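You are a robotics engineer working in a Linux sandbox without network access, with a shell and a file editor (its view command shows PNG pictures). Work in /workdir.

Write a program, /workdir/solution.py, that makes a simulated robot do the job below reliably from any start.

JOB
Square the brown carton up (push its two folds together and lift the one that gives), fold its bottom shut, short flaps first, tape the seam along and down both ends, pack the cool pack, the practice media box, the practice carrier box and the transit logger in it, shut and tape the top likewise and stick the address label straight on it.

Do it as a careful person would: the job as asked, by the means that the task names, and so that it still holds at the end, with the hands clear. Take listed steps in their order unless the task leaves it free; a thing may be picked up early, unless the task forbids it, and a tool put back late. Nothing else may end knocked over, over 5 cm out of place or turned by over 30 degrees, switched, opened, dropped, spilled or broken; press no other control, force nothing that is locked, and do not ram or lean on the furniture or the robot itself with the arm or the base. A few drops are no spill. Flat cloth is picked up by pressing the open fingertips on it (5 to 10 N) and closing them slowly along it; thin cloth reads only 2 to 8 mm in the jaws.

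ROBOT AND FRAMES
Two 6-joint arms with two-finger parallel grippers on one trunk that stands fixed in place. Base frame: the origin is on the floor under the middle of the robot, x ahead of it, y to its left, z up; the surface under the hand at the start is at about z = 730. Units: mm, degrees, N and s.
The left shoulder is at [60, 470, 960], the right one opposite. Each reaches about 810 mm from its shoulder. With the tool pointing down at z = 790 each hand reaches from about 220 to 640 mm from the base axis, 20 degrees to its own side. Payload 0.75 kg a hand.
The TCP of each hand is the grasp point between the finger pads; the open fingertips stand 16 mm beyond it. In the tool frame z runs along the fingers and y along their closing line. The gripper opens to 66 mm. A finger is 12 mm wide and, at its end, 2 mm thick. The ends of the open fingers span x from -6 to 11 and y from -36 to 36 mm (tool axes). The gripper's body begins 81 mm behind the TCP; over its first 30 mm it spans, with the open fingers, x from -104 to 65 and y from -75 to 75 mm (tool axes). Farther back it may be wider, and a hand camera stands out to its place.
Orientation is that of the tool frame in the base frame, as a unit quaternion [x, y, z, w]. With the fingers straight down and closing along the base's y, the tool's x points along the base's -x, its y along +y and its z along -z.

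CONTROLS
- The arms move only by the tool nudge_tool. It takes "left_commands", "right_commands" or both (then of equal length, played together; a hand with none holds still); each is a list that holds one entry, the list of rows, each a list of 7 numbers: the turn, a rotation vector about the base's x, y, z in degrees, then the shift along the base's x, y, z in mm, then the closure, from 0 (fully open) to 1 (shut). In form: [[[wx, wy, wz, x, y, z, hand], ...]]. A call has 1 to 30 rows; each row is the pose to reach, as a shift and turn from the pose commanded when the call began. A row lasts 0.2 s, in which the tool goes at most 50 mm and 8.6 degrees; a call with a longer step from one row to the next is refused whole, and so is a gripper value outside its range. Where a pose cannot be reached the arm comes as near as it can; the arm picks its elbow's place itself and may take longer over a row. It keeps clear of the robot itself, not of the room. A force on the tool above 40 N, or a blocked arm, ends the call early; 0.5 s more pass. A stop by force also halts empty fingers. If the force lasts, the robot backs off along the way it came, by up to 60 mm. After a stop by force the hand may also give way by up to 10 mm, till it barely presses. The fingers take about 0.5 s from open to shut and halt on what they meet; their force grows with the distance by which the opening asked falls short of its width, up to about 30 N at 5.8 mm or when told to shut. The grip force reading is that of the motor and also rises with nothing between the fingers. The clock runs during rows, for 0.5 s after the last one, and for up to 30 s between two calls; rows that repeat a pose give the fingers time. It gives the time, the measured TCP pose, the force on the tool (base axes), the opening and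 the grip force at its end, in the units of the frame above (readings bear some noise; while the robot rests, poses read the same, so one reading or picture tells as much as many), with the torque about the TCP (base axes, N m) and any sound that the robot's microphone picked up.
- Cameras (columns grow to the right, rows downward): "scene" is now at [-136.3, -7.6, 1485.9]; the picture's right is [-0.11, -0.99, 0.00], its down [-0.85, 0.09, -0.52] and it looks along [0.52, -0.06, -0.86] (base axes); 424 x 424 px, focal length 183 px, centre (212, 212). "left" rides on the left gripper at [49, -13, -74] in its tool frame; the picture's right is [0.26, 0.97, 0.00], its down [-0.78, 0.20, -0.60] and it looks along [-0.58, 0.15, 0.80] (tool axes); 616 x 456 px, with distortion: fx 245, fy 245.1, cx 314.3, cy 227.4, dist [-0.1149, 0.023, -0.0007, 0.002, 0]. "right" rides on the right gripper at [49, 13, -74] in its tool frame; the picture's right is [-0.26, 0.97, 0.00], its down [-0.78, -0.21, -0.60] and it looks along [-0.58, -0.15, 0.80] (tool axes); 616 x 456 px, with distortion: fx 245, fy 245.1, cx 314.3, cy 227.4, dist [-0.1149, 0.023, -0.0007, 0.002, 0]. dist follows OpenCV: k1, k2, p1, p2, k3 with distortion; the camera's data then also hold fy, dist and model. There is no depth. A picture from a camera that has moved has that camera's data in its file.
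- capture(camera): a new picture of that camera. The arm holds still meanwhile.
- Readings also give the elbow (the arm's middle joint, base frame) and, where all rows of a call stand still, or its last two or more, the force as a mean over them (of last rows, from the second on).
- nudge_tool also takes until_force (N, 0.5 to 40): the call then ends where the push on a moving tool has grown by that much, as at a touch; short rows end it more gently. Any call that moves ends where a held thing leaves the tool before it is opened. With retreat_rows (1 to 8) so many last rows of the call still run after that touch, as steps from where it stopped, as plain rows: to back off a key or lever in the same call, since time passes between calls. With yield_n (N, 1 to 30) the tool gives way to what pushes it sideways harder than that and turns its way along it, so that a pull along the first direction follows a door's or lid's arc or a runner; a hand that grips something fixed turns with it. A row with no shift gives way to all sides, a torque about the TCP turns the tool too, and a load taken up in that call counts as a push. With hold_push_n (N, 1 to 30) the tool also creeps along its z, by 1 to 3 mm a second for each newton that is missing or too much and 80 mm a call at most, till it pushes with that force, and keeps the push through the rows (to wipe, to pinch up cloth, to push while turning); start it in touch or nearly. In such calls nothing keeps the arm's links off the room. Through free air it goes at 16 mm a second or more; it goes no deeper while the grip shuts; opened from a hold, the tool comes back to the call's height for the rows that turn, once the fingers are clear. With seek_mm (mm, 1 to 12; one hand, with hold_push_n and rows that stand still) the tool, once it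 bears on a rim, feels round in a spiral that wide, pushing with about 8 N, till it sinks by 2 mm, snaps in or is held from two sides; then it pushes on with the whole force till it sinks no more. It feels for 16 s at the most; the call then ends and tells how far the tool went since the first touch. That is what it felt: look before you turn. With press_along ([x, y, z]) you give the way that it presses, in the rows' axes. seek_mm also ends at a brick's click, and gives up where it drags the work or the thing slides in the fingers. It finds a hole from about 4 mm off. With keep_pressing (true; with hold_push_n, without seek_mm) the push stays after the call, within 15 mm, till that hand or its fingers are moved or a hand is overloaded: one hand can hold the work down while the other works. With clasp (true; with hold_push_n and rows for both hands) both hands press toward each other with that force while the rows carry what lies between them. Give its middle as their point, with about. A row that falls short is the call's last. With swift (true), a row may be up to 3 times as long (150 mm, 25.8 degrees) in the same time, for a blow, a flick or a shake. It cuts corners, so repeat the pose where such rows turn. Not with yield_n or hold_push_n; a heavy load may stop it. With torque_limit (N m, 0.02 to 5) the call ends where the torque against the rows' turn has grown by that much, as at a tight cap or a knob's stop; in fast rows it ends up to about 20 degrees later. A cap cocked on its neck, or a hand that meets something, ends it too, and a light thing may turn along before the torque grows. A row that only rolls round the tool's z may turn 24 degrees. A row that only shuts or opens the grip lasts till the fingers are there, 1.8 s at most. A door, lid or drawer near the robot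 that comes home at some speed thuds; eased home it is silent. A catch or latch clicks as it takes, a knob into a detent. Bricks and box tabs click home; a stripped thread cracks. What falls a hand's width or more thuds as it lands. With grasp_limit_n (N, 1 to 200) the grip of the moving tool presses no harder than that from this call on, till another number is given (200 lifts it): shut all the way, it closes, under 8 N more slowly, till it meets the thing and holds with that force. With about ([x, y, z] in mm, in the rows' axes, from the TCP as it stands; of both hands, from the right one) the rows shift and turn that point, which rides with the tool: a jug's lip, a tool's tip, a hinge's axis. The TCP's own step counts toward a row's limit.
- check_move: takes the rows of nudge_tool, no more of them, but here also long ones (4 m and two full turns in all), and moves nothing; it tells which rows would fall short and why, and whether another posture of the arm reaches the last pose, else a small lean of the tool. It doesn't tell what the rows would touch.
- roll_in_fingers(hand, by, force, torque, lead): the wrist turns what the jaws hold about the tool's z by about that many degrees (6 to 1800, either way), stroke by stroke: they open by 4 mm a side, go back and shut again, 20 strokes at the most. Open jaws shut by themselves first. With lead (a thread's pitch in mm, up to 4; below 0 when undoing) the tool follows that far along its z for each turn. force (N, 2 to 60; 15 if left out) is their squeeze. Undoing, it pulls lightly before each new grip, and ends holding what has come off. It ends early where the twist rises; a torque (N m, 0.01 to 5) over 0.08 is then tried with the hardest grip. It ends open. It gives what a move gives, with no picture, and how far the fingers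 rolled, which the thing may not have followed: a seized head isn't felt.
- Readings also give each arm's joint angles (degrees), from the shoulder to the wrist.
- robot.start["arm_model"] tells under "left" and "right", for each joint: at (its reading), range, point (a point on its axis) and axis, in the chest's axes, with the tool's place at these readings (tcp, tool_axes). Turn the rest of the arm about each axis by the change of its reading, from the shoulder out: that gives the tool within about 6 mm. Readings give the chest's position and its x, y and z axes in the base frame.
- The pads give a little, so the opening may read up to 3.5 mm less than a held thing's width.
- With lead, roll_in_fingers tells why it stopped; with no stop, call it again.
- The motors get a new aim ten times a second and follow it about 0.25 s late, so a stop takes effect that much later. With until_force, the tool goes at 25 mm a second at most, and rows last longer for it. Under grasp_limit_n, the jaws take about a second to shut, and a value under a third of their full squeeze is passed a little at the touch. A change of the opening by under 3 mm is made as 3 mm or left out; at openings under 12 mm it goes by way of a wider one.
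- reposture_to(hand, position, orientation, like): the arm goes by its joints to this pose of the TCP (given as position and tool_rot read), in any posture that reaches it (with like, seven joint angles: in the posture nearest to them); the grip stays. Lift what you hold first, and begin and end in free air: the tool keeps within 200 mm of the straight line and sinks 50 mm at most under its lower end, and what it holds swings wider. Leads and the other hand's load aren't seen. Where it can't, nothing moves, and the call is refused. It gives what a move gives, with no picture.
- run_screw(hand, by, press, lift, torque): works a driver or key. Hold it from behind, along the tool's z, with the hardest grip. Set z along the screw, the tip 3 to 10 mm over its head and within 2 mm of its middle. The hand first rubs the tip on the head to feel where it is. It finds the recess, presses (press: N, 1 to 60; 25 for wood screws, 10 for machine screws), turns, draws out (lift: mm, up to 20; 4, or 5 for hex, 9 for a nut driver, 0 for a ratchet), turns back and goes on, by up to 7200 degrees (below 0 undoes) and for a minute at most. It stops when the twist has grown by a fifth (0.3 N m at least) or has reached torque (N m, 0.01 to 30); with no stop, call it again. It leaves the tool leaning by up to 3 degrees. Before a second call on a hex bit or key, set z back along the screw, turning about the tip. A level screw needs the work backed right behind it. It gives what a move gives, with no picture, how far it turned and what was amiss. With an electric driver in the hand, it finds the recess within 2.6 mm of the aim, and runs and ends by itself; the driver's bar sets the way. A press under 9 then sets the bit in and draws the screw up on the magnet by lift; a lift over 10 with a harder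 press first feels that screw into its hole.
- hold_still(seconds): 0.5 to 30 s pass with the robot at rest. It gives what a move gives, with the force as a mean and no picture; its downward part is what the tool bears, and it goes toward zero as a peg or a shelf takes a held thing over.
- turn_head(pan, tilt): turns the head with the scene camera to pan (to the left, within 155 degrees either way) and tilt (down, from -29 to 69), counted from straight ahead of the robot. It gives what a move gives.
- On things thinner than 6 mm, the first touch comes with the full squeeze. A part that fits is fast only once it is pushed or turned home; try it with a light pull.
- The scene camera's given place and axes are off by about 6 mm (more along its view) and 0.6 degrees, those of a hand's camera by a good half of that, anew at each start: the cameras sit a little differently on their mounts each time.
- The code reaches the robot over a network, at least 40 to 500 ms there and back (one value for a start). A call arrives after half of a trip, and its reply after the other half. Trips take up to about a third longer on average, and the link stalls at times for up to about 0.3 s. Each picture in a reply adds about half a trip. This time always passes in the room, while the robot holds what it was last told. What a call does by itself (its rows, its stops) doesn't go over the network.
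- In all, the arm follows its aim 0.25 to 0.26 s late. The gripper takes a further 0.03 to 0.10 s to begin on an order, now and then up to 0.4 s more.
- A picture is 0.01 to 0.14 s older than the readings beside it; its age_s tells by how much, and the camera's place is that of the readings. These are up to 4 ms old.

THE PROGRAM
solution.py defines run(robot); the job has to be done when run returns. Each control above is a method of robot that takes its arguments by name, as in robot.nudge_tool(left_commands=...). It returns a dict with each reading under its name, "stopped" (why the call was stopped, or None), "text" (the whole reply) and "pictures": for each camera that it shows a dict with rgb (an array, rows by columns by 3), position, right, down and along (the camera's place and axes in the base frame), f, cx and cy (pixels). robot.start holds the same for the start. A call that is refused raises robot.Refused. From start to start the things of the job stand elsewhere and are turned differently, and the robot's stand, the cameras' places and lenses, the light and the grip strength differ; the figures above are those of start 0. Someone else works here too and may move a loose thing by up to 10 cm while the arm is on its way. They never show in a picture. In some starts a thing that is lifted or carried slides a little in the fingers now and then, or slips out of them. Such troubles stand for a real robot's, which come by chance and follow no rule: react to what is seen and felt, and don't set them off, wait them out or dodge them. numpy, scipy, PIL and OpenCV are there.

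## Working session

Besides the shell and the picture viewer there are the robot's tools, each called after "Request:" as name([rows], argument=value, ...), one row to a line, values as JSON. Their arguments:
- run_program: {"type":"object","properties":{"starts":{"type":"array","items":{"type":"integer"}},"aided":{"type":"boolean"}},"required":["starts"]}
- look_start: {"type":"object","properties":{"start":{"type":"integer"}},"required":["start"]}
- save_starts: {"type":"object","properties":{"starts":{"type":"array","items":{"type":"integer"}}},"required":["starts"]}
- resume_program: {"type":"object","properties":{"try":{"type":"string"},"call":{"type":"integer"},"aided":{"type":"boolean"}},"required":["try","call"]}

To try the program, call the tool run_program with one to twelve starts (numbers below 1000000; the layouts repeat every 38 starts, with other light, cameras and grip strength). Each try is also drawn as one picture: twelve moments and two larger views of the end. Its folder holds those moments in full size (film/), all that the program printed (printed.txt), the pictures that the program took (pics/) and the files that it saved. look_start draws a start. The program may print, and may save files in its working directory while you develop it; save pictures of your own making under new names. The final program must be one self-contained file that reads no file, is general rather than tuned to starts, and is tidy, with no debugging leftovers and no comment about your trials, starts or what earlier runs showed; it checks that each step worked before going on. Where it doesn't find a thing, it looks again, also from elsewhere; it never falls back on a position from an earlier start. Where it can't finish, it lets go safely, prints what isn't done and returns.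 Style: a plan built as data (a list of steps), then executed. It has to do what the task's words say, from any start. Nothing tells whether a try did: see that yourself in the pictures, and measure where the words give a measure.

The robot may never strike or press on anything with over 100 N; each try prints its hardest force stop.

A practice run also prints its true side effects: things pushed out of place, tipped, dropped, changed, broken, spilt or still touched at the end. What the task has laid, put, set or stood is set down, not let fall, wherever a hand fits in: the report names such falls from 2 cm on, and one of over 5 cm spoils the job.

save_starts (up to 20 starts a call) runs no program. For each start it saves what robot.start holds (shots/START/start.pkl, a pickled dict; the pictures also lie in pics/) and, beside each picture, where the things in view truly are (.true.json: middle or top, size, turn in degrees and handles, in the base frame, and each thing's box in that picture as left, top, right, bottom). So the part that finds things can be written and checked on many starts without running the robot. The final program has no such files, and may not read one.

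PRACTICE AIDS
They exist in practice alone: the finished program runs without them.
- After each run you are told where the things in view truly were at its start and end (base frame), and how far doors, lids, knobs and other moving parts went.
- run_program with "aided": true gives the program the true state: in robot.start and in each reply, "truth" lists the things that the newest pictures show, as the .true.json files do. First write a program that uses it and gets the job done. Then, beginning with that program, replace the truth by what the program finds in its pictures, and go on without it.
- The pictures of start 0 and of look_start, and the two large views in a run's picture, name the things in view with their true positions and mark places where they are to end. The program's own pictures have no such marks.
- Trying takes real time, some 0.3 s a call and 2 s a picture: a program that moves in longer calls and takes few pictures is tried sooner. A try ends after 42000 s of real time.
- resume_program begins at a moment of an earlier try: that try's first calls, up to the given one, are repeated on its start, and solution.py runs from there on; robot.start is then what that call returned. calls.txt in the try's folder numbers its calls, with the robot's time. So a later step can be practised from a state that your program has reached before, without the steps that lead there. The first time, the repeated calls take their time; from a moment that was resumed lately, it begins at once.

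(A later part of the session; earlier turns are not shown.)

Request:
run_program(starts=[320,342,343,344,345,346,347,348,349,350], aided=true)

```text
start 320: the program ran to its end; ended at 1375 s after 918 calls; force stops 1, the hardest at 40 N; side effects: none; picture: runs/132_start320/film.png
truly, at the start (base frame, mm): brown carton middle [370.0, -65.0, 732.0], turned -90.0 degrees; cool pack middle [404.0, 352.0, 742.0], turned 96.0 degrees; brown carton inside top [325.0, -65.0, 808.0], turned -90.0 degrees; practice media box middle [285.0, 332.0, 749.0], turned -175.0 degrees; practice carrier box middle [471.0, 323.0, 743.0], turned -92.0 degrees; transit logger middle [493.0, 140.0, 739.0], turned 63.0 degrees; address label middle [325.0, -585.0, 806.0], turned -90.0 degrees; brown carton back wall middle [370.0, -215.0, 741.0], turned to 178.0 degrees (shut 90.0, open 0.0); brown carton back top flap middle [459.0, -215.0, 741.0], turned to 0.0 degrees (shut 90.0, open 0.0); brown carton back bottom flap middle [281.0, -215.0, 741.0], turned to 0.0 degrees (shut 90.0, open 0.0); brown carton left wall middle [370.0, -30.0, 738.0], turned to 2.0 degrees (shut 90.0, open 0.0); brown carton front top flap middle [459.0, -65.0, 732.0], turned to 0.0 degrees (shut 90.0, open 0.0); brown carton front bottom flap middle [281.0, -65.0, 732.0], turned to 0.0 degrees (shut 90.0, open 0.0); brown carton left top flap middle [455.0, -30.0, 738.0], turned to 0.0 degrees (shut 90.0, open 0.0); brown carton left bottom flap middle [285.0, -30.0, 738.0], turned to 0.0 degrees (shut 90.0, open 0.0); blue tape gun middle [394.0, -441.0, 759.0], turned 10.0 degrees
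truly, at the end (base frame, mm): brown carton middle [485.0, -88.0, 782.0], turned -67.0 degrees; address label middle [402.0, -130.0, 835.0], turned 25.0 degrees; blue tape gun middle [397.0, -442.0, 759.0], turned 9.0 degrees; label feeder middle [351.0, -585.0, 767.0], turned -90.0 degrees; brown carton right top flap middle [444.0, -186.0, 829.0], turned to 89.9 degrees (shut 90.0, open 0.0); brown carton right wall middle [459.0, -221.0, 782.0], turned to 89.9 degrees (shut 90.0, open 0.0); brown carton back top flap middle [379.0, -134.0, 833.0], turned to 90.2 degrees (shut 90.0, open 0.0); brown carton back wall middle [344.0, -149.0, 782.0], turned to 90.1 degrees (shut 90.0, open 0.0); brown carton front top flap middle [450.0, -103.0, 833.0], turned to 90.2 degrees (shut 90.0, open 0.0); brown carton left wall middle [369.0, -16.0, 782.0], turned to 89.9 degrees (shut 90.0, open 0.0); brown carton left top flap middle [385.0, -51.0, 829.0], turned to 89.9 degrees (shut 90.0, open 0.0)
truly, parts that move: brown carton back wall turns from 90 (shut) to 0 (open) degrees: 178 at the start, 45 to 178 on the way, 90.1 at the end; brown carton back top flap turns from 90 (shut) to 0 (open) degrees: 0 at the start, -31.3 to 90.3 on the way, 90.2 at the end; brown carton back bottom flap turns from 90 (shut) to 0 (open) degrees: 0 at the start, 0 to 90.3 on the way, 90 at the end; brown carton left wall turns from 90 (shut) to 0 (open) degrees: 2 at the start, 2 to 135 on the way, 89.9 at the end; brown carton front top flap turns from 90 (shut) to 0 (open) degrees: 0 at the start, -42 to 90.3 on the way, 90.2 at the end; brown carton front bottom flap turns from 90 (shut) to 0 (open) degrees: 0 at the start, 0 to 90.3 on the way, 90 at the end; brown carton left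 top flap turns from 90 (shut) to 0 (open) degrees: 0 at the start, -0.3 to 120.3 on the way, 89.9 at the end; brown carton left bottom flap turns from 90 (shut) to 0 (open) degrees: 0 at the start, 0 to 108.9 on the way, 89.7 at the end
pack the practice carrier box: stopped in row 5 (left hand): the held thing left the tool
tape the top: stopped in row 1 (right hand): the force on the tool passed its limit at 40 N

start 342: the program ran to its end; ended at 1550 s after 880 calls; force stops 0; side effects: none; picture: runs/132_start342/film.png
truly, at the start (base frame, mm): cool pack middle [496.0, 266.0, 742.0], turned -81.0 degrees; brown carton inside top [454.0, 56.0, 808.0], turned -122.0 degrees; practice media box middle [362.0, 320.0, 749.0], turned 135.0 degrees; practice carrier box middle [357.0, 445.0, 743.0], turned -161.0 degrees; transit logger middle [515.0, 377.0, 739.0], turned 26.0 degrees; address label middle [343.0, -519.0, 806.0], turned -62.0 degrees; brown carton back bottom flap middle [337.0, -47.0, 741.0], turned to 0.0 degrees (shut 90.0, open 0.0); brown carton back wall middle [412.0, -95.0, 741.0], turned to 178.0 degrees (shut 90.0, open 0.0); brown carton front bottom flap middle [417.0, 79.0, 732.0], turned to 0.0 degrees (shut 90.0, open 0.0); brown carton back top flap middle [487.0, -142.0, 741.0], turned to 0.0 degrees (shut 90.0, open 0.0); brown carton left bottom flap middle [439.0, 107.0, 738.0], turned to 0.0 degrees (shut 90.0, open 0.0); brown carton left wall middle [511.0, 61.0, 738.0], turned to 2.0 degrees (shut 90.0, open 0.0); brown carton front top flap middle [567.0, -16.0, 732.0], turned to 0.0 degrees (shut 90.0, open 0.0); brown carton left top flap middle [583.0, 16.0, 738.0], turned to 0.0 degrees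 (shut 90.0, open 0.0); blue tape gun middle [487.0, -341.0, 759.0], turned 5.0 degrees
truly, at the end (base frame, mm): brown carton middle [495.0, -84.0, 782.0], turned -68.0 degrees; address label middle [408.0, -121.0, 835.0], turned 21.0 degrees; label feeder middle [366.0, -507.0, 767.0], turned -62.0 degrees; blue tape gun middle [493.0, -347.0, 759.0], turned 1.0 degrees; brown carton right top flap middle [452.0, -181.0, 829.0], turned to 89.9 degrees (shut 90.0, open 0.0); brown carton right wall middle [466.0, -217.0, 782.0], turned to 89.7 degrees (shut 90.0, open 0.0); brown carton back top flap middle [388.0, -128.0, 833.0], turned to 90.2 degrees (shut 90.0, open 0.0); brown carton back wall middle [353.0, -143.0, 782.0], turned to 90.3 degrees (shut 90.0, open 0.0); brown carton front top flap middle [460.0, -98.0, 833.0], turned to 90.2 degrees (shut 90.0, open 0.0); brown carton left wall middle [381.0, -10.0, 782.0], turned to 89.7 degrees (shut 90.0, open 0.0); brown carton left top flap middle [396.0, -45.0, 829.0], turned to 89.9 degrees (shut 90.0, open 0.0)
truly, parts that move: brown carton back bottom flap turns from 90 (shut) to 0 (open) degrees: 0 at the start, 0 to 90.3 on the way, 90 at the end; brown carton back wall turns from 90 (shut) to 0 (open) degrees: 178 at the start, 45 to 178 on the way, 90.3 at the end; brown carton front bottom flap turns from 90 (shut) to 0 (open) degrees: 0 at the start, 0 to 90.3 on the way, 90 at the end; brown carton back top flap turns from 90 (shut) to 0 (open) degrees: 0 at the start, -31.8 to 90.3 on the way, 90.2 at the end; brown carton left bottom flap turns from 90 (shut) to 0 (open) degrees: 0 at the start, 0 to 108.7 on the way, 89.7 at the end; brown carton left wall turns from 90 (shut) to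 0 (open) degrees: 2 at the start, 2 to 135 on the way, 89.7 at the end; brown carton front top flap turns from 90 (shut) to 0 (open) degrees: 0 at the start, -42.8 to 90.3 on the way, 90.2 at the end; brown carton left top flap turns from 90 (shut) to 0 (open) degrees: 0 at the start, 0 to 109.2 on the way, 89.9 at the end
open the flat carton: neither fold gave

start 343: the program ran to its end; ended at 1666 s after 868 calls; force stops 0; side effects: none; picture: runs/132_start343/film.png
truly, at the start (base frame, mm): brown carton middle [344.0, 5.0, 732.0], turned -74.0 degrees; cool pack middle [331.0, 243.0, 742.0], turned 36.0 degrees; brown carton inside top [301.0, -8.0, 808.0], turned -74.0 degrees; practice media box middle [375.0, 427.0, 749.0], turned 167.0 degrees; practice carrier box middle [465.0, 217.0, 743.0], turned 173.0 degrees; transit logger middle [586.0, 330.0, 739.0], turned -126.0 degrees; address label middle [384.0, -530.0, 806.0], turned -83.0 degrees; brown carton back bottom flap middle [301.0, -164.0, 741.0], turned to 0.0 degrees (shut 90.0, open 0.0); brown carton front bottom flap middle [259.0, -20.0, 732.0], turned to 0.0 degrees (shut 90.0, open 0.0); brown carton back wall middle [386.0, -139.0, 741.0], turned to 178.0 degrees (shut 90.0, open 0.0); brown carton left top flap middle [416.0, 63.0, 738.0], turned to 0.0 degrees (shut 90.0, open 0.0); brown carton left bottom flap middle [253.0, 15.0, 738.0], turned to 0.0 degrees (shut 90.0, open 0.0); brown carton left wall middle [334.0, 39.0, 738.0], turned to 2.0 degrees (shut 90.0, open 0.0); brown carton front top flap middle [429.0, 30.0, 732.0], turned to 0.0 degrees (shut 90.0, open 0.0); brown carton back top flap middle [472.0, -114.0, 741.0], turned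 to 0.0 degrees (shut 90.0, open 0.0); blue tape gun middle [426.0, -329.0, 759.0], turned 20.0 degrees
truly, at the end (base frame, mm): brown carton middle [504.0, -74.0, 782.0], turned -64.0 degrees; address label middle [422.0, -118.0, 835.0], turned 27.0 degrees; label feeder middle [410.0, -527.0, 767.0], turned -82.0 degrees; blue tape gun middle [432.0, -329.0, 759.0], turned 19.0 degrees; brown carton right top flap middle [468.0, -175.0, 829.0], turned to 89.9 degrees (shut 90.0, open 0.0); brown carton right wall middle [485.0, -209.0, 782.0], turned to 89.1 degrees (shut 90.0, open 0.0); brown carton back top flap middle [401.0, -126.0, 833.0], turned to 90.2 degrees (shut 90.0, open 0.0); brown carton back wall middle [367.0, -143.0, 782.0], turned to 90.9 degrees (shut 90.0, open 0.0); brown carton front top flap middle [470.0, -91.0, 833.0], turned to 90.2 degrees (shut 90.0, open 0.0); brown carton left wall middle [387.0, -8.0, 782.0], turned to 89.1 degrees (shut 90.0, open 0.0); brown carton left top flap middle [404.0, -42.0, 829.0], turned to 89.9 degrees (shut 90.0, open 0.0)
truly, parts that move: brown carton back bottom flap turns from 90 (shut) to 0 (open) degrees: 0 at the start, 0 to 90.3 on the way, 90 at the end; brown carton front bottom flap turns from 90 (shut) to 0 (open) degrees: 0 at the start, 0 to 90.3 on the way, 90 at the end; brown carton back wall turns from 90 (shut) to 0 (open) degrees: 178 at the start, 49.2 to 178 on the way, 90.9 at the end; brown carton left top flap turns from 90 (shut) to 0 (open) degrees: 0 at the start, 0 to 109.6 on the way, 89.9 at the end; brown carton left bottom flap turns from 90 (shut) to 0 (open) degrees: 0 at the start, 0 to 108.6 on the way, 89.7 at the end; brown carton left wall turns from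 90 (shut) to 0 (open) degrees: 2 at the start, 2 to 130.8 on the way, 89.1 at the end; brown carton front top flap turns from 90 (shut) to 0 (open) degrees: 0 at the start, -36.5 to 90.3 on the way, 90.2 at the end; brown carton back top flap turns from 90 (shut) to 0 (open) degrees: 0 at the start, -29.6 to 90.3 on the way, 90.2 at the end
open the flat carton: neither fold gave

start 344: the program ran to its end; ended at 1791 s after 1135 calls; force stops 0; side effects: none; picture: runs/132_start344/film.png
truly, at the start (base frame, mm): brown carton middle [466.0, -104.0, 732.0], turned -77.0 degrees; cool pack middle [318.0, 231.0, 742.0], turned -24.0 degrees; brown carton inside top [422.0, -114.0, 808.0], turned -77.0 degrees; practice media box middle [299.0, 386.0, 749.0], turned -38.0 degrees; practice carrier box middle [470.0, 138.0, 743.0], turned -60.0 degrees; transit logger middle [577.0, 158.0, 739.0], turned -137.0 degrees; address label middle [409.0, -614.0, 806.0], turned -103.0 degrees; brown carton back bottom flap middle [413.0, -270.0, 741.0], turned to 0.0 degrees (shut 90.0, open 0.0); brown carton front bottom flap middle [379.0, -124.0, 732.0], turned to 0.0 degrees (shut 90.0, open 0.0); brown carton left bottom flap middle [375.0, -89.0, 738.0], turned to 0.0 degrees (shut 90.0, open 0.0); brown carton left wall middle [458.0, -70.0, 738.0], turned to 2.0 degrees (shut 90.0, open 0.0); brown carton back wall middle [500.0, -250.0, 741.0], turned to 178.0 degrees (shut 90.0, open 0.0); brown carton left top flap middle [541.0, -51.0, 738.0], turned to 0.0 degrees (shut 90.0, open 0.0); blue tape gun middle [446.0, -441.0, 759.0], turned -7.0 degrees; brown carton back top flap middle [586.0, -230.0, 741.0], turned to 0.0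 degrees (shut 90.0, open 0.0); brown carton front top flap middle [552.0, -84.0, 732.0], turned to 0.0 degrees (shut 90.0, open 0.0)
truly, at the end (base frame, mm): brown carton middle [486.0, -90.0, 782.0], turned -67.0 degrees; address label middle [400.0, -130.0, 835.0], turned 21.0 degrees; blue tape gun middle [449.0, -445.0, 759.0], turned -6.0 degrees; label feeder middle [434.0, -620.0, 767.0], turned -103.0 degrees; brown carton right top flap middle [444.0, -188.0, 829.0], turned to 89.9 degrees (shut 90.0, open 0.0); brown carton right wall middle [458.0, -223.0, 782.0], turned to 89.9 degrees (shut 90.0, open 0.0); brown carton back top flap middle [380.0, -135.0, 833.0], turned to 90.2 degrees (shut 90.0, open 0.0); brown carton back wall middle [344.0, -150.0, 782.0], turned to 90.1 degrees (shut 90.0, open 0.0); brown carton front top flap middle [451.0, -105.0, 833.0], turned to 90.2 degrees (shut 90.0, open 0.0); brown carton left wall middle [372.0, -17.0, 782.0], turned to 89.9 degrees (shut 90.0, open 0.0); brown carton left top flap middle [387.0, -52.0, 829.0], turned to 89.9 degrees (shut 90.0, open 0.0)
truly, parts that move: brown carton back bottom flap turns from 90 (shut) to 0 (open) degrees: 0 at the start, 0 to 90.3 on the way, 90 at the end; brown carton front bottom flap turns from 90 (shut) to 0 (open) degrees: 0 at the start, 0 to 90.3 on the way, 90 at the end; brown carton left bottom flap turns from 90 (shut) to 0 (open) degrees: 0 at the start, 0 to 109.3 on the way, 89.7 at the end; brown carton left wall turns from 90 (shut) to 0 (open) degrees: 2 at the start, 2 to 135 on the way, 89.9 at the end; brown carton back wall turns from 90 (shut) to 0 (open) degrees: 178 at the start, 45 to 178 on the way, 90.1 at the end; brown carton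 left top flap turns from 90 (shut) to 0 (open) degrees: 0 at the start, -0.3 to 109.8 on the way, 89.9 at the end; brown carton back top flap turns from 90 (shut) to 0 (open) degrees: 0 at the start, -30.4 to 90.3 on the way, 90.2 at the end; brown carton front top flap turns from 90 (shut) to 0 (open) degrees: 0 at the start, -40 to 90.3 on the way, 90.2 at the end
open the flat carton: neither fold gave
tape the bottom: no tape comes off the gun
turn the carton over: a pose was out of reach
tape the top: the tape has gaps

start 345: the program ran to its end; ended at 1153 s after 799 calls; force stops 0; side effects: none; picture: runs/132_start345/film.png
truly, at the start (base frame, mm): brown carton middle [420.0, -15.0, 732.0], turned -90.0 degrees; cool pack middle [367.0, 174.0, 742.0], turned 162.0 degrees; brown carton inside top [375.0, -15.0, 808.0], turned -90.0 degrees; practice media box middle [363.0, 392.0, 749.0], turned -106.0 degrees; practice carrier box middle [549.0, 256.0, 743.0], turned -108.0 degrees; transit logger middle [432.0, 276.0, 739.0], turned 107.0 degrees; address label middle [375.0, -535.0, 806.0], turned -90.0 degrees; brown carton back wall middle [420.0, -165.0, 741.0], turned to 178.0 degrees (shut 90.0, open 0.0); brown carton back bottom flap middle [331.0, -165.0, 741.0], turned to 0.0 degrees (shut 90.0, open 0.0); brown carton back top flap middle [509.0, -165.0, 741.0], turned to 0.0 degrees (shut 90.0, open 0.0); brown carton front bottom flap middle [331.0, -15.0, 732.0], turned to 0.0 degrees (shut 90.0, open 0.0); brown carton left wall middle [420.0, 20.0, 738.0], turned to 2.0 degrees (shut 90.0, open 0.0); brown carton left bottom flap middle [335.0, 20.0, 738.0], turned to 0.0 degrees (shut 90.0, open 0.0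); brown carton front top flap middle [509.0, -15.0, 732.0], turned to 0.0 degrees (shut 90.0, open 0.0); brown carton left top flap middle [505.0, 20.0, 738.0], turned to 0.0 degrees (shut 90.0, open 0.0); blue tape gun middle [444.0, -391.0, 759.0], turned 10.0 degrees
truly, at the end (base frame, mm): brown carton middle [489.0, -82.0, 782.0], turned -69.0 degrees; address label middle [406.0, -124.0, 835.0], turned 22.0 degrees; label feeder middle [401.0, -535.0, 767.0], turned -90.0 degrees; blue tape gun middle [450.0, -393.0, 759.0], turned 11.0 degrees; brown carton right top flap middle [444.0, -182.0, 829.0], turned to 89.9 degrees (shut 90.0, open 0.0); brown carton right wall middle [460.0, -217.0, 782.0], turned to 87.5 degrees (shut 90.0, open 0.0); brown carton back top flap middle [384.0, -130.0, 833.0], turned to 90.2 degrees (shut 90.0, open 0.0); brown carton back wall middle [349.0, -143.0, 782.0], turned to 92.5 degrees (shut 90.0, open 0.0); brown carton front top flap middle [454.0, -95.0, 833.0], turned to 90.2 degrees (shut 90.0, open 0.0); brown carton left wall middle [378.0, -8.0, 782.0], turned to 87.5 degrees (shut 90.0, open 0.0); brown carton left top flap middle [393.0, -43.0, 829.0], turned to 89.9 degrees (shut 90.0, open 0.0)
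truly, parts that move: brown carton back wall turns from 90 (shut) to 0 (open) degrees: 178 at the start, 45 to 178 on the way, 92.5 at the end; brown carton back bottom flap turns from 90 (shut) to 0 (open) degrees: 0 at the start, -0.1 to 90.3 on the way, 90 at the end; brown carton back top flap turns from 90 (shut) to 0 (open) degrees: 0 at the start, -30.5 to 90.3 on the way, 90.2 at the end; brown carton front bottom flap turns from 90 (shut) to 0 (open) degrees: 0 at the start, 0 to 90.3 on the way, 90 at the end; brown carton left wall turns from 90 (shut) to 0 (open) degrees: 2 at the start, 2 to 135 on the way, 87.5 at the end; brown carton left bottom flap turns from 90 (shut) to 0 (open) degrees: 0 at the start, 0 to 108.1 on the way, 89.7 at the end; brown carton front top flap turns from 90 (shut) to 0 (open) degrees: 0 at the start, -41 to 90.3 on the way, 90.2 at the end; brown carton left top flap turns from 90 (shut) to 0 (open) degrees: 0 at the start, 0 to 109.7 on the way, 89.9 at the end

start 346: the program ran to its end; ended at 1316 s after 869 calls; force stops 0; side effects: none; picture: runs/132_start346/film.png
truly, at the start (base frame, mm): brown carton middle [361.0, -67.0, 732.0], turned -65.0 degrees; cool pack middle [531.0, 209.0, 742.0], turned 166.0 degrees; brown carton inside top [320.0, -85.0, 808.0], turned -65.0 degrees; practice media box middle [310.0, 238.0, 749.0], turned -97.0 degrees; practice carrier box middle [313.0, 119.0, 743.0], turned -5.0 degrees; transit logger middle [442.0, 319.0, 739.0], turned 2.0 degrees; address label middle [398.0, -625.0, 806.0], turned -56.0 degrees; brown carton left wall middle [346.0, -35.0, 738.0], turned to 2.0 degrees (shut 90.0, open 0.0); brown carton left top flap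 middle [423.0, 1.0, 738.0], turned to 0.0 degrees (shut 90.0, open 0.0); brown carton back bottom flap middle [343.0, -240.0, 741.0], turned to 0.0 degrees (shut 90.0, open 0.0); brown carton left bottom flap middle [269.0, -70.0, 738.0], turned to 0.0 degrees (shut 90.0, open 0.0); brown carton front bottom flap middle [280.0, -104.0, 732.0], turned to 0.0 degrees (shut 90.0, open 0.0); brown carton front top flap middle [442.0, -30.0, 732.0], turned to 0.0 degrees (shut 90.0, open 0.0); brown carton back wall middle [423.0, -203.0, 741.0], turned to 178.0 degrees (shut 90.0, open 0.0); brown carton back top flap middle [504.0, -166.0, 741.0], turned to 0.0 degrees (shut 90.0, open 0.0); blue tape gun middle [455.0, -434.0, 759.0], turned 0.0 degrees
truly, at the end (base frame, mm): brown carton middle [485.0, -73.0, 782.0], turned -67.0 degrees; address label middle [397.0, -117.0, 835.0], turned 23.0 degrees; blue tape gun middle [460.0, -436.0, 759.0], turned -1.0 degrees; label feeder middle [420.0, -610.0, 767.0], turned -56.0 degrees; brown carton right top flap middle [443.0, -174.0, 829.0], turned to 89.9 degrees (shut 90.0, open 0.0); brown carton right wall middle [459.0, -209.0, 782.0], turned to 87.7 degrees (shut 90.0, open 0.0); brown carton back top flap middle [381.0, -123.0, 833.0], turned to 90.2 degrees (shut 90.0, open 0.0); brown carton back wall middle [346.0, -138.0, 782.0], turned to 92.3 degrees (shut 90.0, open 0.0); brown carton front top flap middle [450.0, -88.0, 833.0], turned to 90.2 degrees (shut 90.0, open 0.0); brown carton left wall middle [373.0, -2.0, 782.0], turned to 87.7 degrees (shut 90.0, open 0.0); brown carton left top flap middle [389.0, -37.0, 829.0], turned to 89.9 degrees (shut 90.0, open 0.0)
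truly, parts that move: brown carton left wall turns from 90 (shut) to 0 (open) degrees: 2 at the start, 2 to 135 on the way, 87.7 at the end; brown carton left top flap turns from 90 (shut) to 0 (open) degrees: 0 at the start, 0 to 111.2 on the way, 89.9 at the end; brown carton back bottom flap turns from 90 (shut) to 0 (open) degrees: 0 at the start, 0 to 90.3 on the way, 90 at the end; brown carton left bottom flap turns from 90 (shut) to 0 (open) degrees: 0 at the start, 0 to 109 on the way, 89.7 at the end; brown carton front bottom flap turns from 90 (shut) to 0 (open) degrees: 0 at the start, 0 to 90.3 on the way, 90 at the end; brown carton front top flap turns from 90 (shut) to 0 (open) degrees: 0 at the start, -43.2 to 90.3 on the way, 90.2 at the end; brown carton back wall turns from 90 (shut) to 0 (open) degrees: 178 at the start, 45 to 178 on the way, 92.3 at the end; brown carton back top flap turns from 90 (shut) to 0 (open) degrees: 0 at the start, -28.9 to 90.3 on the way, 90.2 at the end

start 347: the program ran to its end; ended at 1287 s after 857 calls; force stops 0; side effects: none; picture: runs/132_start347/film.png
truly, at the start (base frame, mm): brown carton middle [395.0, 20.0, 732.0], turned -128.0 degrees; cool pack middle [336.0, 263.0, 742.0], turned 77.0 degrees; brown carton inside top [360.0, 47.0, 808.0], turned -128.0 degrees; practice media box middle [299.0, 378.0, 749.0], turned -179.0 degrees; practice carrier box middle [446.0, 400.0, 743.0], turned 143.0 degrees; transit logger middle [549.0, 200.0, 739.0], turned 53.0 degrees; address label middle [340.0, -515.0, 806.0], turned -71.0 degrees; brown carton back wall middle [304.0, -99.0, 741.0], turned to 178.0 degrees (shut 90.0, open 0.0); brown carton back bottom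 flap middle [233.0, -45.0, 741.0], turned to 0.0 degrees (shut 90.0, open 0.0); brown carton back top flap middle [374.0, -153.0, 741.0], turned to 0.0 degrees (shut 90.0, open 0.0); brown carton front bottom flap middle [325.0, 74.0, 732.0], turned to 0.0 degrees (shut 90.0, open 0.0); brown carton left wall middle [417.0, 47.0, 738.0], turned to 2.0 degrees (shut 90.0, open 0.0); brown carton left bottom flap middle [349.0, 99.0, 738.0], turned to 0.0 degrees (shut 90.0, open 0.0); brown carton front top flap middle [466.0, -35.0, 732.0], turned to 0.0 degrees (shut 90.0, open 0.0); brown carton left top flap middle [484.0, -4.0, 738.0], turned to 0.0 degrees (shut 90.0, open 0.0); blue tape gun middle [441.0, -334.0, 759.0], turned 3.0 degrees
truly, at the end (base frame, mm): brown carton middle [497.0, -78.0, 782.0], turned -66.0 degrees; address label middle [414.0, -107.0, 835.0], turned 25.0 degrees; label feeder middle [365.0, -506.0, 767.0], turned -71.0 degrees; blue tape gun middle [448.0, -336.0, 759.0], turned 0.0 degrees; brown carton right top flap middle [457.0, -180.0, 829.0], turned to 89.9 degrees (shut 90.0, open 0.0); brown carton right wall middle [474.0, -214.0, 782.0], turned to 87.5 degrees (shut 90.0, open 0.0); brown carton back top flap middle [394.0, -130.0, 833.0], turned to 90.2 degrees (shut 90.0, open 0.0); brown carton back wall middle [359.0, -146.0, 782.0], turned to 92.5 degrees (shut 90.0, open 0.0); brown carton front top flap middle [462.0, -93.0, 833.0], turned to 90.2 degrees (shut 90.0, open 0.0); brown carton left wall middle [383.0, -9.0, 782.0], turned to 87.5 degrees (shut 90.0, open 0.0); brown carton left top flap middle [400.0, -44.0, 829.0], turned to 89.9 degrees (shut 90.0, open 0.0)
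truly, parts that move: brown carton back wall turns from 90 (shut) to 0 (open) degrees: 178 at the start, 45 to 178 on the way, 92.5 at the end; brown carton back bottom flap turns from 90 (shut) to 0 (open) degrees: 0 at the start, 0 to 90.3 on the way, 90 at the end; brown carton back top flap turns from 90 (shut) to 0 (open) degrees: 0 at the start, -30.1 to 90.3 on the way, 90.2 at the end; brown carton front bottom flap turns from 90 (shut) to 0 (open) degrees: 0 at the start, 0 to 90.3 on the way, 90 at the end; brown carton left wall turns from 90 (shut) to 0 (open) degrees: 2 at the start, 2 to 135 on the way, 87.5 at the end; brown carton left bottom flap turns from 90 (shut) to 0 (open) degrees: 0 at the start, 0 to 108.6 on the way, 89.7 at the end; brown carton front top flap turns from 90 (shut) to 0 (open) degrees: 0 at the start, -37 to 90.3 on the way, 90.2 at the end; brown carton left top flap turns from 90 (shut) to 0 (open) degrees: 0 at the start, 0 to 109.6 on the way, 89.9 at the end
pack the transit logger: stopped in row 7 (left hand): the held thing left the tool

start 348: the program ran to its end; ended at 1204 s after 842 calls; force stops 0; side effects: none; picture: runs/132_start348/film.png
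truly, at the start (base frame, mm): brown carton middle [354.0, -45.0, 732.0], turned -70.0 degrees; cool pack middle [340.0, 164.0, 742.0], turned -5.0 degrees; brown carton inside top [312.0, -60.0, 808.0], turned -70.0 degrees; practice media box middle [370.0, 318.0, 749.0], turned -1.0 degrees; practice carrier box middle [467.0, 161.0, 743.0], turned -95.0 degrees; transit logger middle [532.0, 330.0, 739.0], turned 173.0 degrees; address label middle [289.0, -543.0, 806.0], turned -96.0 degrees; brown carton back wall middle [405.0, -186.0, 741.0], turned to 178.0 degrees (shut 90.0, open 0.0); brown carton back bottom flap middle [322.0, -216.0, 741.0], turned to 0.0 degrees (shut 90.0, open 0.0); brown carton back top flap middle [489.0, -155.0, 741.0], turned to 0.0 degrees (shut 90.0, open 0.0); brown carton front bottom flap middle [270.0, -75.0, 732.0], turned to 0.0 degrees (shut 90.0, open 0.0); blue tape gun middle [440.0, -366.0, 759.0], turned 8.0 degrees; brown carton left wall middle [342.0, -12.0, 738.0], turned to 2.0 degrees (shut 90.0, open 0.0); brown carton left bottom flap middle [262.0, -41.0, 738.0], turned to 0.0 degrees (shut 90.0, open 0.0); brown carton front top flap middle [437.0, -15.0, 732.0], turned to 0.0 degrees (shut 90.0, open 0.0); brown carton left top flap middle [422.0, 17.0, 738.0], turned to 0.0 degrees (shut 90.0, open 0.0)
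truly, at the end (base frame, mm): brown carton middle [480.0, -93.0, 782.0], turned -68.0 degrees; address label middle [393.0, -126.0, 835.0], turned 21.0 degrees; label feeder middle [314.0, -546.0, 767.0], turned -96.0 degrees; blue tape gun middle [446.0, -366.0, 759.0], turned 6.0 degrees; brown carton right top flap middle [436.0, -190.0, 829.0], turned to 89.9 degrees (shut 90.0, open 0.0); brown carton right wall middle [451.0, -226.0, 782.0], turned to 89.4 degrees (shut 90.0, open 0.0); brown carton back top flap middle [374.0, -137.0, 833.0], turned to 90.2 degrees (shut 90.0, open 0.0); brown carton back wall middle [338.0, -151.0, 782.0], turned to 90.6 degrees (shut 90.0, open 0.0); brown carton front top flap middle [445.0, -107.0, 833.0], turned to 90.2 degrees (shut 90.0, open 0.0); brown carton left wall middle [367.0, -18.0, 782.0], turned to 89.4 degrees (shut 90.0, open 0.0); brown carton left top flap middle [382.0, -54.0, 829.0], turned to 89.9 degrees (shut 90.0, open 0.0)
truly, parts that move: brown carton back wall turns from 90 (shut) to 0 (open) degrees: 178 at the start, 45 to 178 on the way, 90.6 at the end; brown carton back bottom flap turns from 90 (shut) to 0 (open) degrees: 0 at the start, 0 to 90.3 on the way, 90 at the end; brown carton back top flap turns from 90 (shut) to 0 (open) degrees: 0 at the start, -30.5 to 90.3 on the way, 90.2 at the end; brown carton front bottom flap turns from 90 (shut) to 0 (open) degrees: 0 at the start, 0 to 90.3 on the way, 90 at the end; brown carton left wall turns from 90 (shut) to 0 (open) degrees: 2 at the start, 2 to 135 on the way, 89.4 at the end; brown carton left bottom flap turns from 90 (shut) to 0 (open) degrees: 0 at the start, 0 to 108.2 on the way, 89.7 at the end; brown carton front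 top flap turns from 90 (shut) to 0 (open) degrees: 0 at the start, -43 to 90.3 on the way, 90.2 at the end; brown carton left top flap turns from 90 (shut) to 0 (open) degrees: 0 at the start, 0 to 108.9 on the way, 89.9 at the end

start 349: the program ran to its end; ended at 1309 s after 861 calls; force stops 0; side effects: none; picture: runs/132_start349/film.png
truly, at the start (base frame, mm): brown carton middle [372.0, -43.0, 732.0], turned -71.0 degrees; cool pack middle [378.0, 202.0, 742.0], turned -176.0 degrees; brown carton inside top [330.0, -57.0, 808.0], turned -71.0 degrees; practice media box middle [381.0, 320.0, 749.0], turned 180.0 degrees; practice carrier box middle [560.0, 77.0, 743.0], turned 175.0 degrees; transit logger middle [506.0, 422.0, 739.0], turned -51.0 degrees; address label middle [382.0, -541.0, 806.0], turned -91.0 degrees; brown carton back wall middle [420.0, -185.0, 741.0], turned to 178.0 degrees (shut 90.0, open 0.0); brown carton back bottom flap middle [335.0, -213.0, 741.0], turned to 0.0 degrees (shut 90.0, open 0.0); brown carton back top flap middle [504.0, -156.0, 741.0], turned to 0.0 degrees (shut 90.0, open 0.0); brown carton left wall middle [361.0, -9.0, 738.0], turned to 2.0 degrees (shut 90.0, open 0.0); brown carton front bottom flap middle [288.0, -71.0, 732.0], turned to 0.0 degrees (shut 90.0, open 0.0); brown carton front top flap middle [456.0, -14.0, 732.0], turned to 0.0 degrees (shut 90.0, open 0.0); brown carton left bottom flap middle [280.0, -36.0, 738.0], turned to 0.0 degrees (shut 90.0, open 0.0); brown carton left top flap middle [441.0, 18.0, 738.0], turned to 0.0 degrees (shut 90.0, open 0.0); blue tape gun middle [460.0, -375.0, 759.0], turned 2.0 degrees
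truly, at the end (base frame, mm): brown carton middle [489.0, -81.0, 782.0], turned -69.0 degrees; address label middle [406.0, -122.0, 835.0], turned 19.0 degrees; label feeder middle [408.0, -542.0, 767.0], turned -91.0 degrees; brown carton right top flap middle [444.0, -181.0, 829.0], turned to 89.9 degrees (shut 90.0, open 0.0); brown carton right wall middle [459.0, -216.0, 782.0], turned to 87.6 degrees (shut 90.0, open 0.0); blue tape gun middle [572.0, -377.0, 759.0], turned -27.0 degrees; brown carton back top flap middle [384.0, -129.0, 833.0], turned to 90.2 degrees (shut 90.0, open 0.0); brown carton back wall middle [348.0, -143.0, 782.0], turned to 92.4 degrees (shut 90.0, open 0.0); brown carton front top flap middle [453.0, -95.0, 833.0], turned to 90.2 degrees (shut 90.0, open 0.0); brown carton left wall middle [377.0, -8.0, 782.0], turned to 87.6 degrees (shut 90.0, open 0.0); brown carton left top flap middle [393.0, -43.0, 829.0], turned to 89.9 degrees (shut 90.0, open 0.0)
truly, parts that move: brown carton back wall turns from 90 (shut) to 0 (open) degrees: 178 at the start, 45 to 178 on the way, 92.4 at the end; brown carton back bottom flap turns from 90 (shut) to 0 (open) degrees: 0 at the start, -0.3 to 90.3 on the way, 90 at the end; brown carton back top flap turns from 90 (shut) to 0 (open) degrees: 0 at the start, -30.6 to 90.3 on the way, 90.2 at the end; brown carton left wall turns from 90 (shut) to 0 (open) degrees: 2 at the start, 2 to 135 on the way, 87.6 at the end; brown carton front bottom flap turns from 90 (shut) to 0 (open) degrees: 0 at the start, -0.3 to 90.3 on the way, 90 at the end; brown carton front top flap turns from 90 (shut) to 0 (open) degrees: 0 at the start, -40 to 90.3 on the way, 90.2 at the end; brown carton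 left bottom flap turns from 90 (shut) to 0 (open) degrees: 0 at the start, 0 to 108.6 on the way, 89.7 at the end; brown carton left top flap turns from 90 (shut) to 0 (open) degrees: 0 at the start, 0 to 109.3 on the way, 89.9 at the end
open the flat carton: neither fold gave

start 350: the program ran to its end; ended at 1611 s after 1023 calls; force stops 0; side effects: none; picture: runs/132_start350/film.png
truly, at the start (base frame, mm): cool pack middle [427.0, 391.0, 742.0], turned 11.0 degrees; brown carton inside top [247.0, 26.0, 808.0], turned -81.0 degrees; practice media box middle [261.0, 434.0, 749.0], turned 133.0 degrees; practice carrier box middle [345.0, 239.0, 743.0], turned 42.0 degrees; transit logger middle [484.0, 134.0, 739.0], turned -47.0 degrees; address label middle [268.0, -507.0, 806.0], turned -110.0 degrees; brown carton back top flap middle [403.0, -101.0, 741.0], turned to 0.0 degrees (shut 90.0, open 0.0); brown carton back wall middle [315.0, -115.0, 741.0], turned to 178.0 degrees (shut 90.0, open 0.0); brown carton front top flap middle [379.0, 47.0, 732.0], turned to 0.0 degrees (shut 90.0, open 0.0); brown carton left top flap middle [369.0, 81.0, 738.0], turned to 0.0 degrees (shut 90.0, open 0.0); brown carton left wall middle [286.0, 67.0, 738.0], turned to 2.0 degrees (shut 90.0, open 0.0); brown carton back bottom flap middle [228.0, -129.0, 741.0], turned to 0.0 degrees (shut 90.0, open 0.0); brown carton front bottom flap middle [204.0, 18.0, 732.0], turned to 0.0 degrees (shut 90.0, open 0.0); brown carton left bottom flap middle [202.0, 54.0, 738.0], turned to 0.0 degrees (shut 90.0, open 0.0); blue tape gun middle [436.0, -337.0, 759.0], turned 1.0 degrees; carton leaflet middle [737.0, 43.0, 863.0], turned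 -82.0 degrees
truly, at the end (base frame, mm): brown carton middle [489.0, -82.0, 782.0], turned -70.0 degrees; address label middle [403.0, -108.0, 835.0], turned 22.0 degrees; label feeder middle [292.0, -516.0, 767.0], turned -109.0 degrees; blue tape gun middle [443.0, -337.0, 759.0], turned 1.0 degrees; brown carton right top flap middle [441.0, -180.0, 829.0], turned to 89.9 degrees (shut 90.0, open 0.0); brown carton right wall middle [455.0, -215.0, 782.0], turned to 88.1 degrees (shut 90.0, open 0.0); brown carton back top flap middle [382.0, -125.0, 833.0], turned to 90.2 degrees (shut 90.0, open 0.0); brown carton back wall middle [346.0, -138.0, 782.0], turned to 91.9 degrees (shut 90.0, open 0.0); brown carton front top flap middle [453.0, -95.0, 833.0], turned to 90.2 degrees (shut 90.0, open 0.0); brown carton left wall middle [379.0, -5.0, 782.0], turned to 88.1 degrees (shut 90.0, open 0.0); brown carton left top flap middle [394.0, -40.0, 829.0], turned to 89.9 degrees (shut 90.0, open 0.0)
truly, parts that move: brown carton back top flap turns from 90 (shut) to 0 (open) degrees: 0 at the start, -30.8 to 90.3 on the way, 90.2 at the end; brown carton back wall turns from 90 (shut) to 0 (open) degrees: 178 at the start, 45 to 178 on the way, 91.9 at the end; brown carton front top flap turns from 90 (shut) to 0 (open) degrees: 0 at the start, -41.1 to 90.3 on the way, 90.2 at the end; brown carton left top flap turns from 90 (shut) to 0 (open) degrees: 0 at the start, 0 to 109.1 on the way, 89.9 at the end; brown carton left wall turns from 90 (shut) to 0 (open) degrees: 2 at the start, 2 to 135 on the way, 88.1 at the end; brown carton back bottom flap turns from 90 (shut) to 0 (open) degrees: 0 at the start, 0 to 90.3 on the way, 90 at the end; brown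 carton front bottom flap turns from 90 (shut) to 0 (open) degrees: 0 at the start, 0 to 90.3 on the way, 90 at the end; brown carton left bottom flap turns from 90 (shut) to 0 (open) degrees: 0 at the start, 0 to 108.6 on the way, 89.7 at the end
open the flat carton: neither fold gave
tape the bottom: the tape has gaps
```

```bash
cd /workdir; for s in 320 342 343 344 345 346 347 348 349 350; do echo "-- $s"; awk '/^== (8|19) /{f=1} /^== (9|20) /{f=0; print "   end:",last} f&&/SHOVE|bare\?|hold|!!|STOP|SHORT/{printf "%s;",$0} f&&/  box/{last=$0}' runs/132_start$s/log.txt | sed 's/Place(//; s/, z=0.0)//; s/  hold left /L/g; s/  hold right /R/g' | cut -c1-260; done; grep -n "find blue" runs/132_start349/log.txt
```

```text
-- 320
SHOVE x=471, y=-121, yaw=43;L[16 -50 180];R[50 -30 180];SHOVED [467 -113 45];bare? True;L[16 -50 180];R[50 -45 135];   end:   box [414 -115 22 126] s2 [90 90 90 90] 0.99 T[414 -119 23 126] p90 r0 s-0 bb90 fb90 lb89 rb89
SHOVE x=456, y=-120, yaw=41;L[40 40 180];R[50 -15 180];SHOVED [448 -124 45];bare? False;L[28 -20 180];R[50 -30 225];   end:   box [417 -114 25 52] s3 [90 90 90 90] 0.98 T[416 -117 24 52] p-90 r-0 s-0 bb90 fb90 lb89 rb89 bt90 ft90 lt90 rt90
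-- 342
SHOVE x=471, y=-121, yaw=43;L[28 40 180];R[50 -30 180];SHOVED [406 -169 41];bare? False;L[28 40 180];R[26 -15 180];L[16 10 180];R[26 0 180];   end:   box [416 -119 18 126] s-2 [90 90 90 90] 0.99 T[420 -117 20 126] p90 r0 s-0 bb90 fb90 lb89 rb89
SHOVE x=490, y=-70, yaw=30;L[16 25 180];R[38 -15 180];SHOVED [485 -68 30];bare? False;L[16 10 180];R[38 -15 180];   end:   box [427 -110 24 52] s-0 [90 90 90 90] 0.98 T[429 -113 23 52] p-90 r0 s-0 bb90 fb90 lb89 rb89 bt90 ft90 lt89 rt89
-- 343
SHOVE x=471, y=-121, yaw=43;L[28 40 180];R[50 -30 180];SHOVED [418 -161 43];bare? False;L[28 -50 180];R[26 -15 180];L[16 10 180];R[26 0 180];   end:   box [418 -119 22 126] s-2 [90 90 90 90] 0.98 T[417 -118 21 126] p90 r-0 s-1 bb90 fb90 lb89 rb89
SHOVE x=490, y=-70, yaw=30;L[16 10 180];R[38 -15 225];SHOVED [484 -72 32];bare? False;L[16 10 180];R[50 0 180];   end:   box [430 -115 27 52] s1 [90 90 90 90] 0.98 T[428 -112 26 52] p-90 r0 s-1 bb90 fb90 lb89 rb89 bt90 ft90 lt89 rt89
-- 344
SHOVE x=505, y=-120, yaw=21;L[16 10 180];R[26 -15 180];SHOVED [516 -118 27];bare? False;L[16 10 180];R[38 -30 180];L[16 10 180];R[38 -15 180];   end:   box [428 -111 33 126] s3 [90 90 90 90] 0.98 T[433 -111 25 126] p90 r-0 s-0 bb90 fb90 lb89 rb89
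SHOVE x=475, y=-115, yaw=50;L[28 -20 180];R[50 -45 135];SHOVED [471 -115 52];bare? False;L[40 -35 180];R[50 -45 135];   end:   box [414 -115 24 52] s2 [90 90 90 90] 0.97 T[416 -120 24 52] p-90 r-0 s-0 bb90 fb90 lb89 rb89 bt90 ft90 lt89 rt89
-- 345
SHOVE x=437, y=-121, yaw=31;L[16 10 180];R[26 0 180];SHOVED [435 -120 31];bare? False;L[16 25 180];R[26 0 180];   end:   box [416 -119 22 126] s-2 [90 90 90 90] 0.99 T[421 -116 22 126] p90 r-0 s-2 bb90 fb90 lb90 rb90
SHOVE x=465, y=-118, yaw=46;L[40 -35 180];R[50 -30 135];SHOVED [464 -114 44];bare? False;L[40 -35 180];R[50 -30 135];   end:   box [418 -116 20 52] s2 [90 90 90 90] 0.98 T[419 -117 21 52] p-90 r0 s-2 bb90 fb90 lb89 rb89 bt90 ft90 lt89 rt89
-- 346
SHOVE x=505, y=-120, yaw=21;L[16 10 180];R[26 0 180];SHOVED [506 -120 22];bare? False;L[16 10 180];R[26 0 180];   end:   box [424 -111 23 126] s-2 [90 90 90 90] 0.97 T[428 -114 23 126] p90 r-0 s-2 bb90 fb90 lb89 rb89
SHOVE x=475, y=-115, yaw=50;L[40 -35 180];R[50 -45 135];SHOVED [471 -118 50];bare? True;L[40 -35 180];R[50 -45 135];   end:   box [418 -113 22 52] s2 [90 90 90 90] 0.97 T[420 -117 21 52] p-90 r0 s-2 bb90 fb90 lb89 rb89 bt90 ft90 lt89 rt89
-- 347
SHOVE x=471, y=-121, yaw=43;L[28 40 180];R[50 -30 180];SHOVED [467 -118 44];bare? False;L[28 40 180];R[50 -30 180];   end:   box [424 -115 22 126] s-2 [90 90 90 90] 0.98 T[423 -114 22 126] p90 r0 s-2 bb90 fb90 lb89 rb89
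SHOVE x=490, y=-70, yaw=30;L[16 25 180];R[50 -15 180];SHOVED [488 -70 30];bare? False;L[16 25 180];R[50 -15 180];   end:   box [427 -112 24 52] s2 [90 90 90 90] 0.98 T[427 -112 24 52] p-90 r0 s-2 bb90 fb90 lb89 rb89 bt90 ft90 lt89 rt89
-- 348
SHOVE x=471, y=-121, yaw=43;L[16 -50 180];R[38 -30 180];SHOVED [467 -117 43];bare? False;L[28 -35 180];R[50 -30 180];L[16 10 180];R[26 0 180];   end:   box [420 -115 21 126] s-1 [90 90 90 90] 0.99 T[423 -113 22 126] p90 r0 s-1 bb90 fb90 lb89 rb89
SHOVE x=456, y=-120, yaw=41;L[28 40 180];R[50 -15 180];SHOVED [442 -126 41];bare? False;L[28 40 180];R[50 -15 180];   end:   box [404 -118 21 52] s1 [90 90 90 90] 0.95 T[406 -121 22 52] p-90 r-0 s-1 bb90 fb90 lb89 rb89 bt90 ft90 lt90 rt90
-- 349
SHOVE x=505, y=-120, yaw=21;L[16 10 180];R[26 0 180];SHOVED [504 -117 24];bare? True;L[16 10 180];R[26 0 180];   end:   box [426 -113 23 126] s-2 [90 90 90 90] 0.98 T[429 -111 22 126] p90 r-0 s-2 bb90 fb90 lb89 rb89
SHOVE x=475, y=-115, yaw=50;L[40 -35 180];R[50 -45 135];SHOVED [472 -114 48];bare? True;L[40 -35 180];R[50 -30 135];   end:   box [418 -114 20 52] s2 [90 90 90 90] 0.98 T[420 -112 22 52] p-90 r-0 s-2 bb90 fb90 lb89 rb89 bt90 ft90 lt89 rt89
-- 350
SHOVE x=471, y=-121, yaw=43;L[16 -50 180];R[50 -30 180];SHOVED [479 -109 48];bare? True;L[28 -35 180];R[50 -60 135];   end:   box [414 -115 26 126] s2 [90 90 90 90] 0.98 T[414 -117 25 126] p90 r0 s-2 bb90 fb90 lb89 rb89
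SHOVE x=490, y=-70, yaw=30;L[16 10 180];R[50 -15 180];SHOVED [480 -70 30];bare? False;L[16 10 180];R[38 0 180];   end:   box [418 -115 22 52] s-0 [90 90 90 90] 0.98 T[422 -116 20 52] p-90 r0 s-2 bb90 fb90 lb89 rb89 bt90 ft90 lt89 rt89
```

```bash
cd /workdir && awk '/^== 9 /{f=1} /^== 10 /{f=0} f' runs/132_start344/log.txt | cut -c1-200 | head -40; echo; grep -E "^  bare|^!!|^== (7|8|18|19) " runs/132_start344/log.txt runs/132_start350/log.txt | cut -c10-220
```

```text
== 9 turn the carton over call 516 clock 798 13:27:50
518 809 t turn_over:1568 l[-12 185 26]e[-1 1 1] r[7 -185 28]e[0 -1 2]g0  
  box [432 -115 24 126] s3 [90 90 90 90] 0.98 T[433 -111 25 126] p90 r-0 s-0 bb90 fb90 lb89 rb89
  SHORT 522 left hand  rm can: row 3 (row 3: joint 4 at its end (1 is at the shoulder); short by 17.0 mm and 6.0 degrees)
!! a pose was out of reach
524 814 m let_go:2279 l[-24 167 -9]e[1 -1 1] r[28 -175 -31]e[8 -17 -3]g12  
525 815 m let_go:2280 l[-28 192 5]e[2 0 1] r[30 -201 -11]e[9 -19 3]g12  
526 817 m let_go:2281 l[-15 216 91]e[5 1 1] r[20 -224 75]e[9 -19 -1]g12  
527 823 t let_go:2288 l[123 468 76]e[-1 -1 2] r[-209 -316 75]e[9 -20 2]  
  box [432 -105 23 126] s1 [90 90 90 90] 0.99 T[433 -111 25 126] p90 r-0 s-0 bb90 fb90 lb89 rb89
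531 830 t inspect:1594 l[1 186 54]e[1 1 -2] r[7 -193 59]e[7 -8 2]  
  box [429 -107 25 126] s1 [85 85 90 81] 0.98 T[433 -111 25 126] p90 r-0 s-0 bb90 fb90 lb89 rb89
536 839 t turn_over:1568 l[-3 185 24]e[1 0 -1] r[11 -190 27]e[8 -6 2]g0  
  box [430 -109 24 126] s1 [85 85 90 81] 0.98 T[433 -111 25 126] p90 r-0 s-0 bb90 fb90 lb89 rb89
540 842 m turn_over:1568 l[-2 139 -73]e[1 0 2] r[8 -142 -69]e[5 -3 5]g0  
  box [428 -109 28 126] s1 [85 85 90 81] 0.98 T[433 -111 25 126] p90 r-0 s-0 bb90 fb90 lb89 rb89
545 844 s turn_over:1568 l[10 139 -77]e[2 1 -3] r[-7 -141 -77]e[-2 0 -3]g0  
546 846 m turn_over:1571 l[-9 114 -71]e[-6 -1 3] r[1 -117 -75]e[-2 -2 -1]g0  
547 850 m turn_over:1572 l[17 197 -22]e[-6 1 -1] r[-70 -16 -22]e[0 -2 -2]g0  
549 861 m turn_over:1573 l[27 193 17]e[0 -1 -1] r[-76 -11 16]e[-2 2 -1]g0  
550 864 m turn_over:1574 l[28 193 -94]e[1 0 1] r[-76 -10 -91]e[-2 2 4]g0  
551 866 m turn_over:1575 l[29 193 -110]e[2 -1 2] r[-76 -10 -106]e[-1 2 6]g0  
552 870 m turn_over:1576 l[61 257 49]e[2 1 -1] r[-106 -76 49]e[-2 0 -1]g0  
  box [357 -40 1 52] s-1 [0 0 0 0] 0.99 T[362 -41 2 52] p-90 r0 s-0 lb89 rb89

start344/log.txt:!! neither fold gave
start344/log.txt:== 7 tape the bottom call 214 clock 323 13:17:11
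start344/log.txt:!! no tape comes off the gun
start344/log.txt:  bare []
start344/log.txt:== 8 bring the carton back if it has shifted call 465 clock 731 13:26:34
start344/log.txt:  bare [(113.5, -32), (113.5, -40), (-113.5, -12), (-113.5, -40)]
start344/log.txt:  bare []
start344/log.txt:!! a pose was out of reach
start344/log.txt:== 18 tape the top call 738 clock 1148 13:33:48
start344/log.txt:  bare [(78, 0), (90, 0), (102, 0)]
start344/log.txt:  bare [(78, 0), (90, 0), (102, 0)]
start344/log.txt:!! the tape has gaps
start344/log.txt:  bare []
start344/log.txt:== 19 bring the carton back if it has shifted again call 1036 clock 1621 13:46:22
start344/log.txt:  bare [(-113.5, -12), (-113.5, -22), (-113.5, -32), (-113.5, -40)]
start344/log.txt:  bare []
start350/log.txt:!! neither fold gave
start350/log.txt:== 7 tape the bottom call 216 clock 335 13:17:17
start350/log.txt:  bare [(-102, 0), (-90, 0), (-54, 0), (-42, 0), (-113.5, -12), (-113.5, -22), (-113.5, -32), (-113.5, -40)]
start350/log.txt:  bare [(-66, 0)]
start350/log.txt:!! the tape has gaps
start350/log.txt:  bare []
start350/log.txt:== 8 bring the carton back if it has shifted call 550 clock 856 13:29:20
start350/log.txt:  bare [(-102, 0), (-90, 0), (-54, 0), (-42, 0), (-113.5, -12), (-113.5, -22), (-113.5, -32), (-113.5, -40)]
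start350/log.txt:  bare [(-102, 0), (-90, 0), (-66, 0), (-54, 0)]
start350/log.txt:== 18 tape the top call 785 clock 1229 13:36:16
start350/log.txt:  bare []
start350/log.txt:== 19 bring the carton back if it has shifted again call 924 clock 1453 13:42:17
start350/log.txt:  bare [(113.5, -12), (113.5, -22), (-113.5, -12), (-113.5, -22), (-113.5, -32), (-113.5, -40)]
start350/log.txt:  bare []
```

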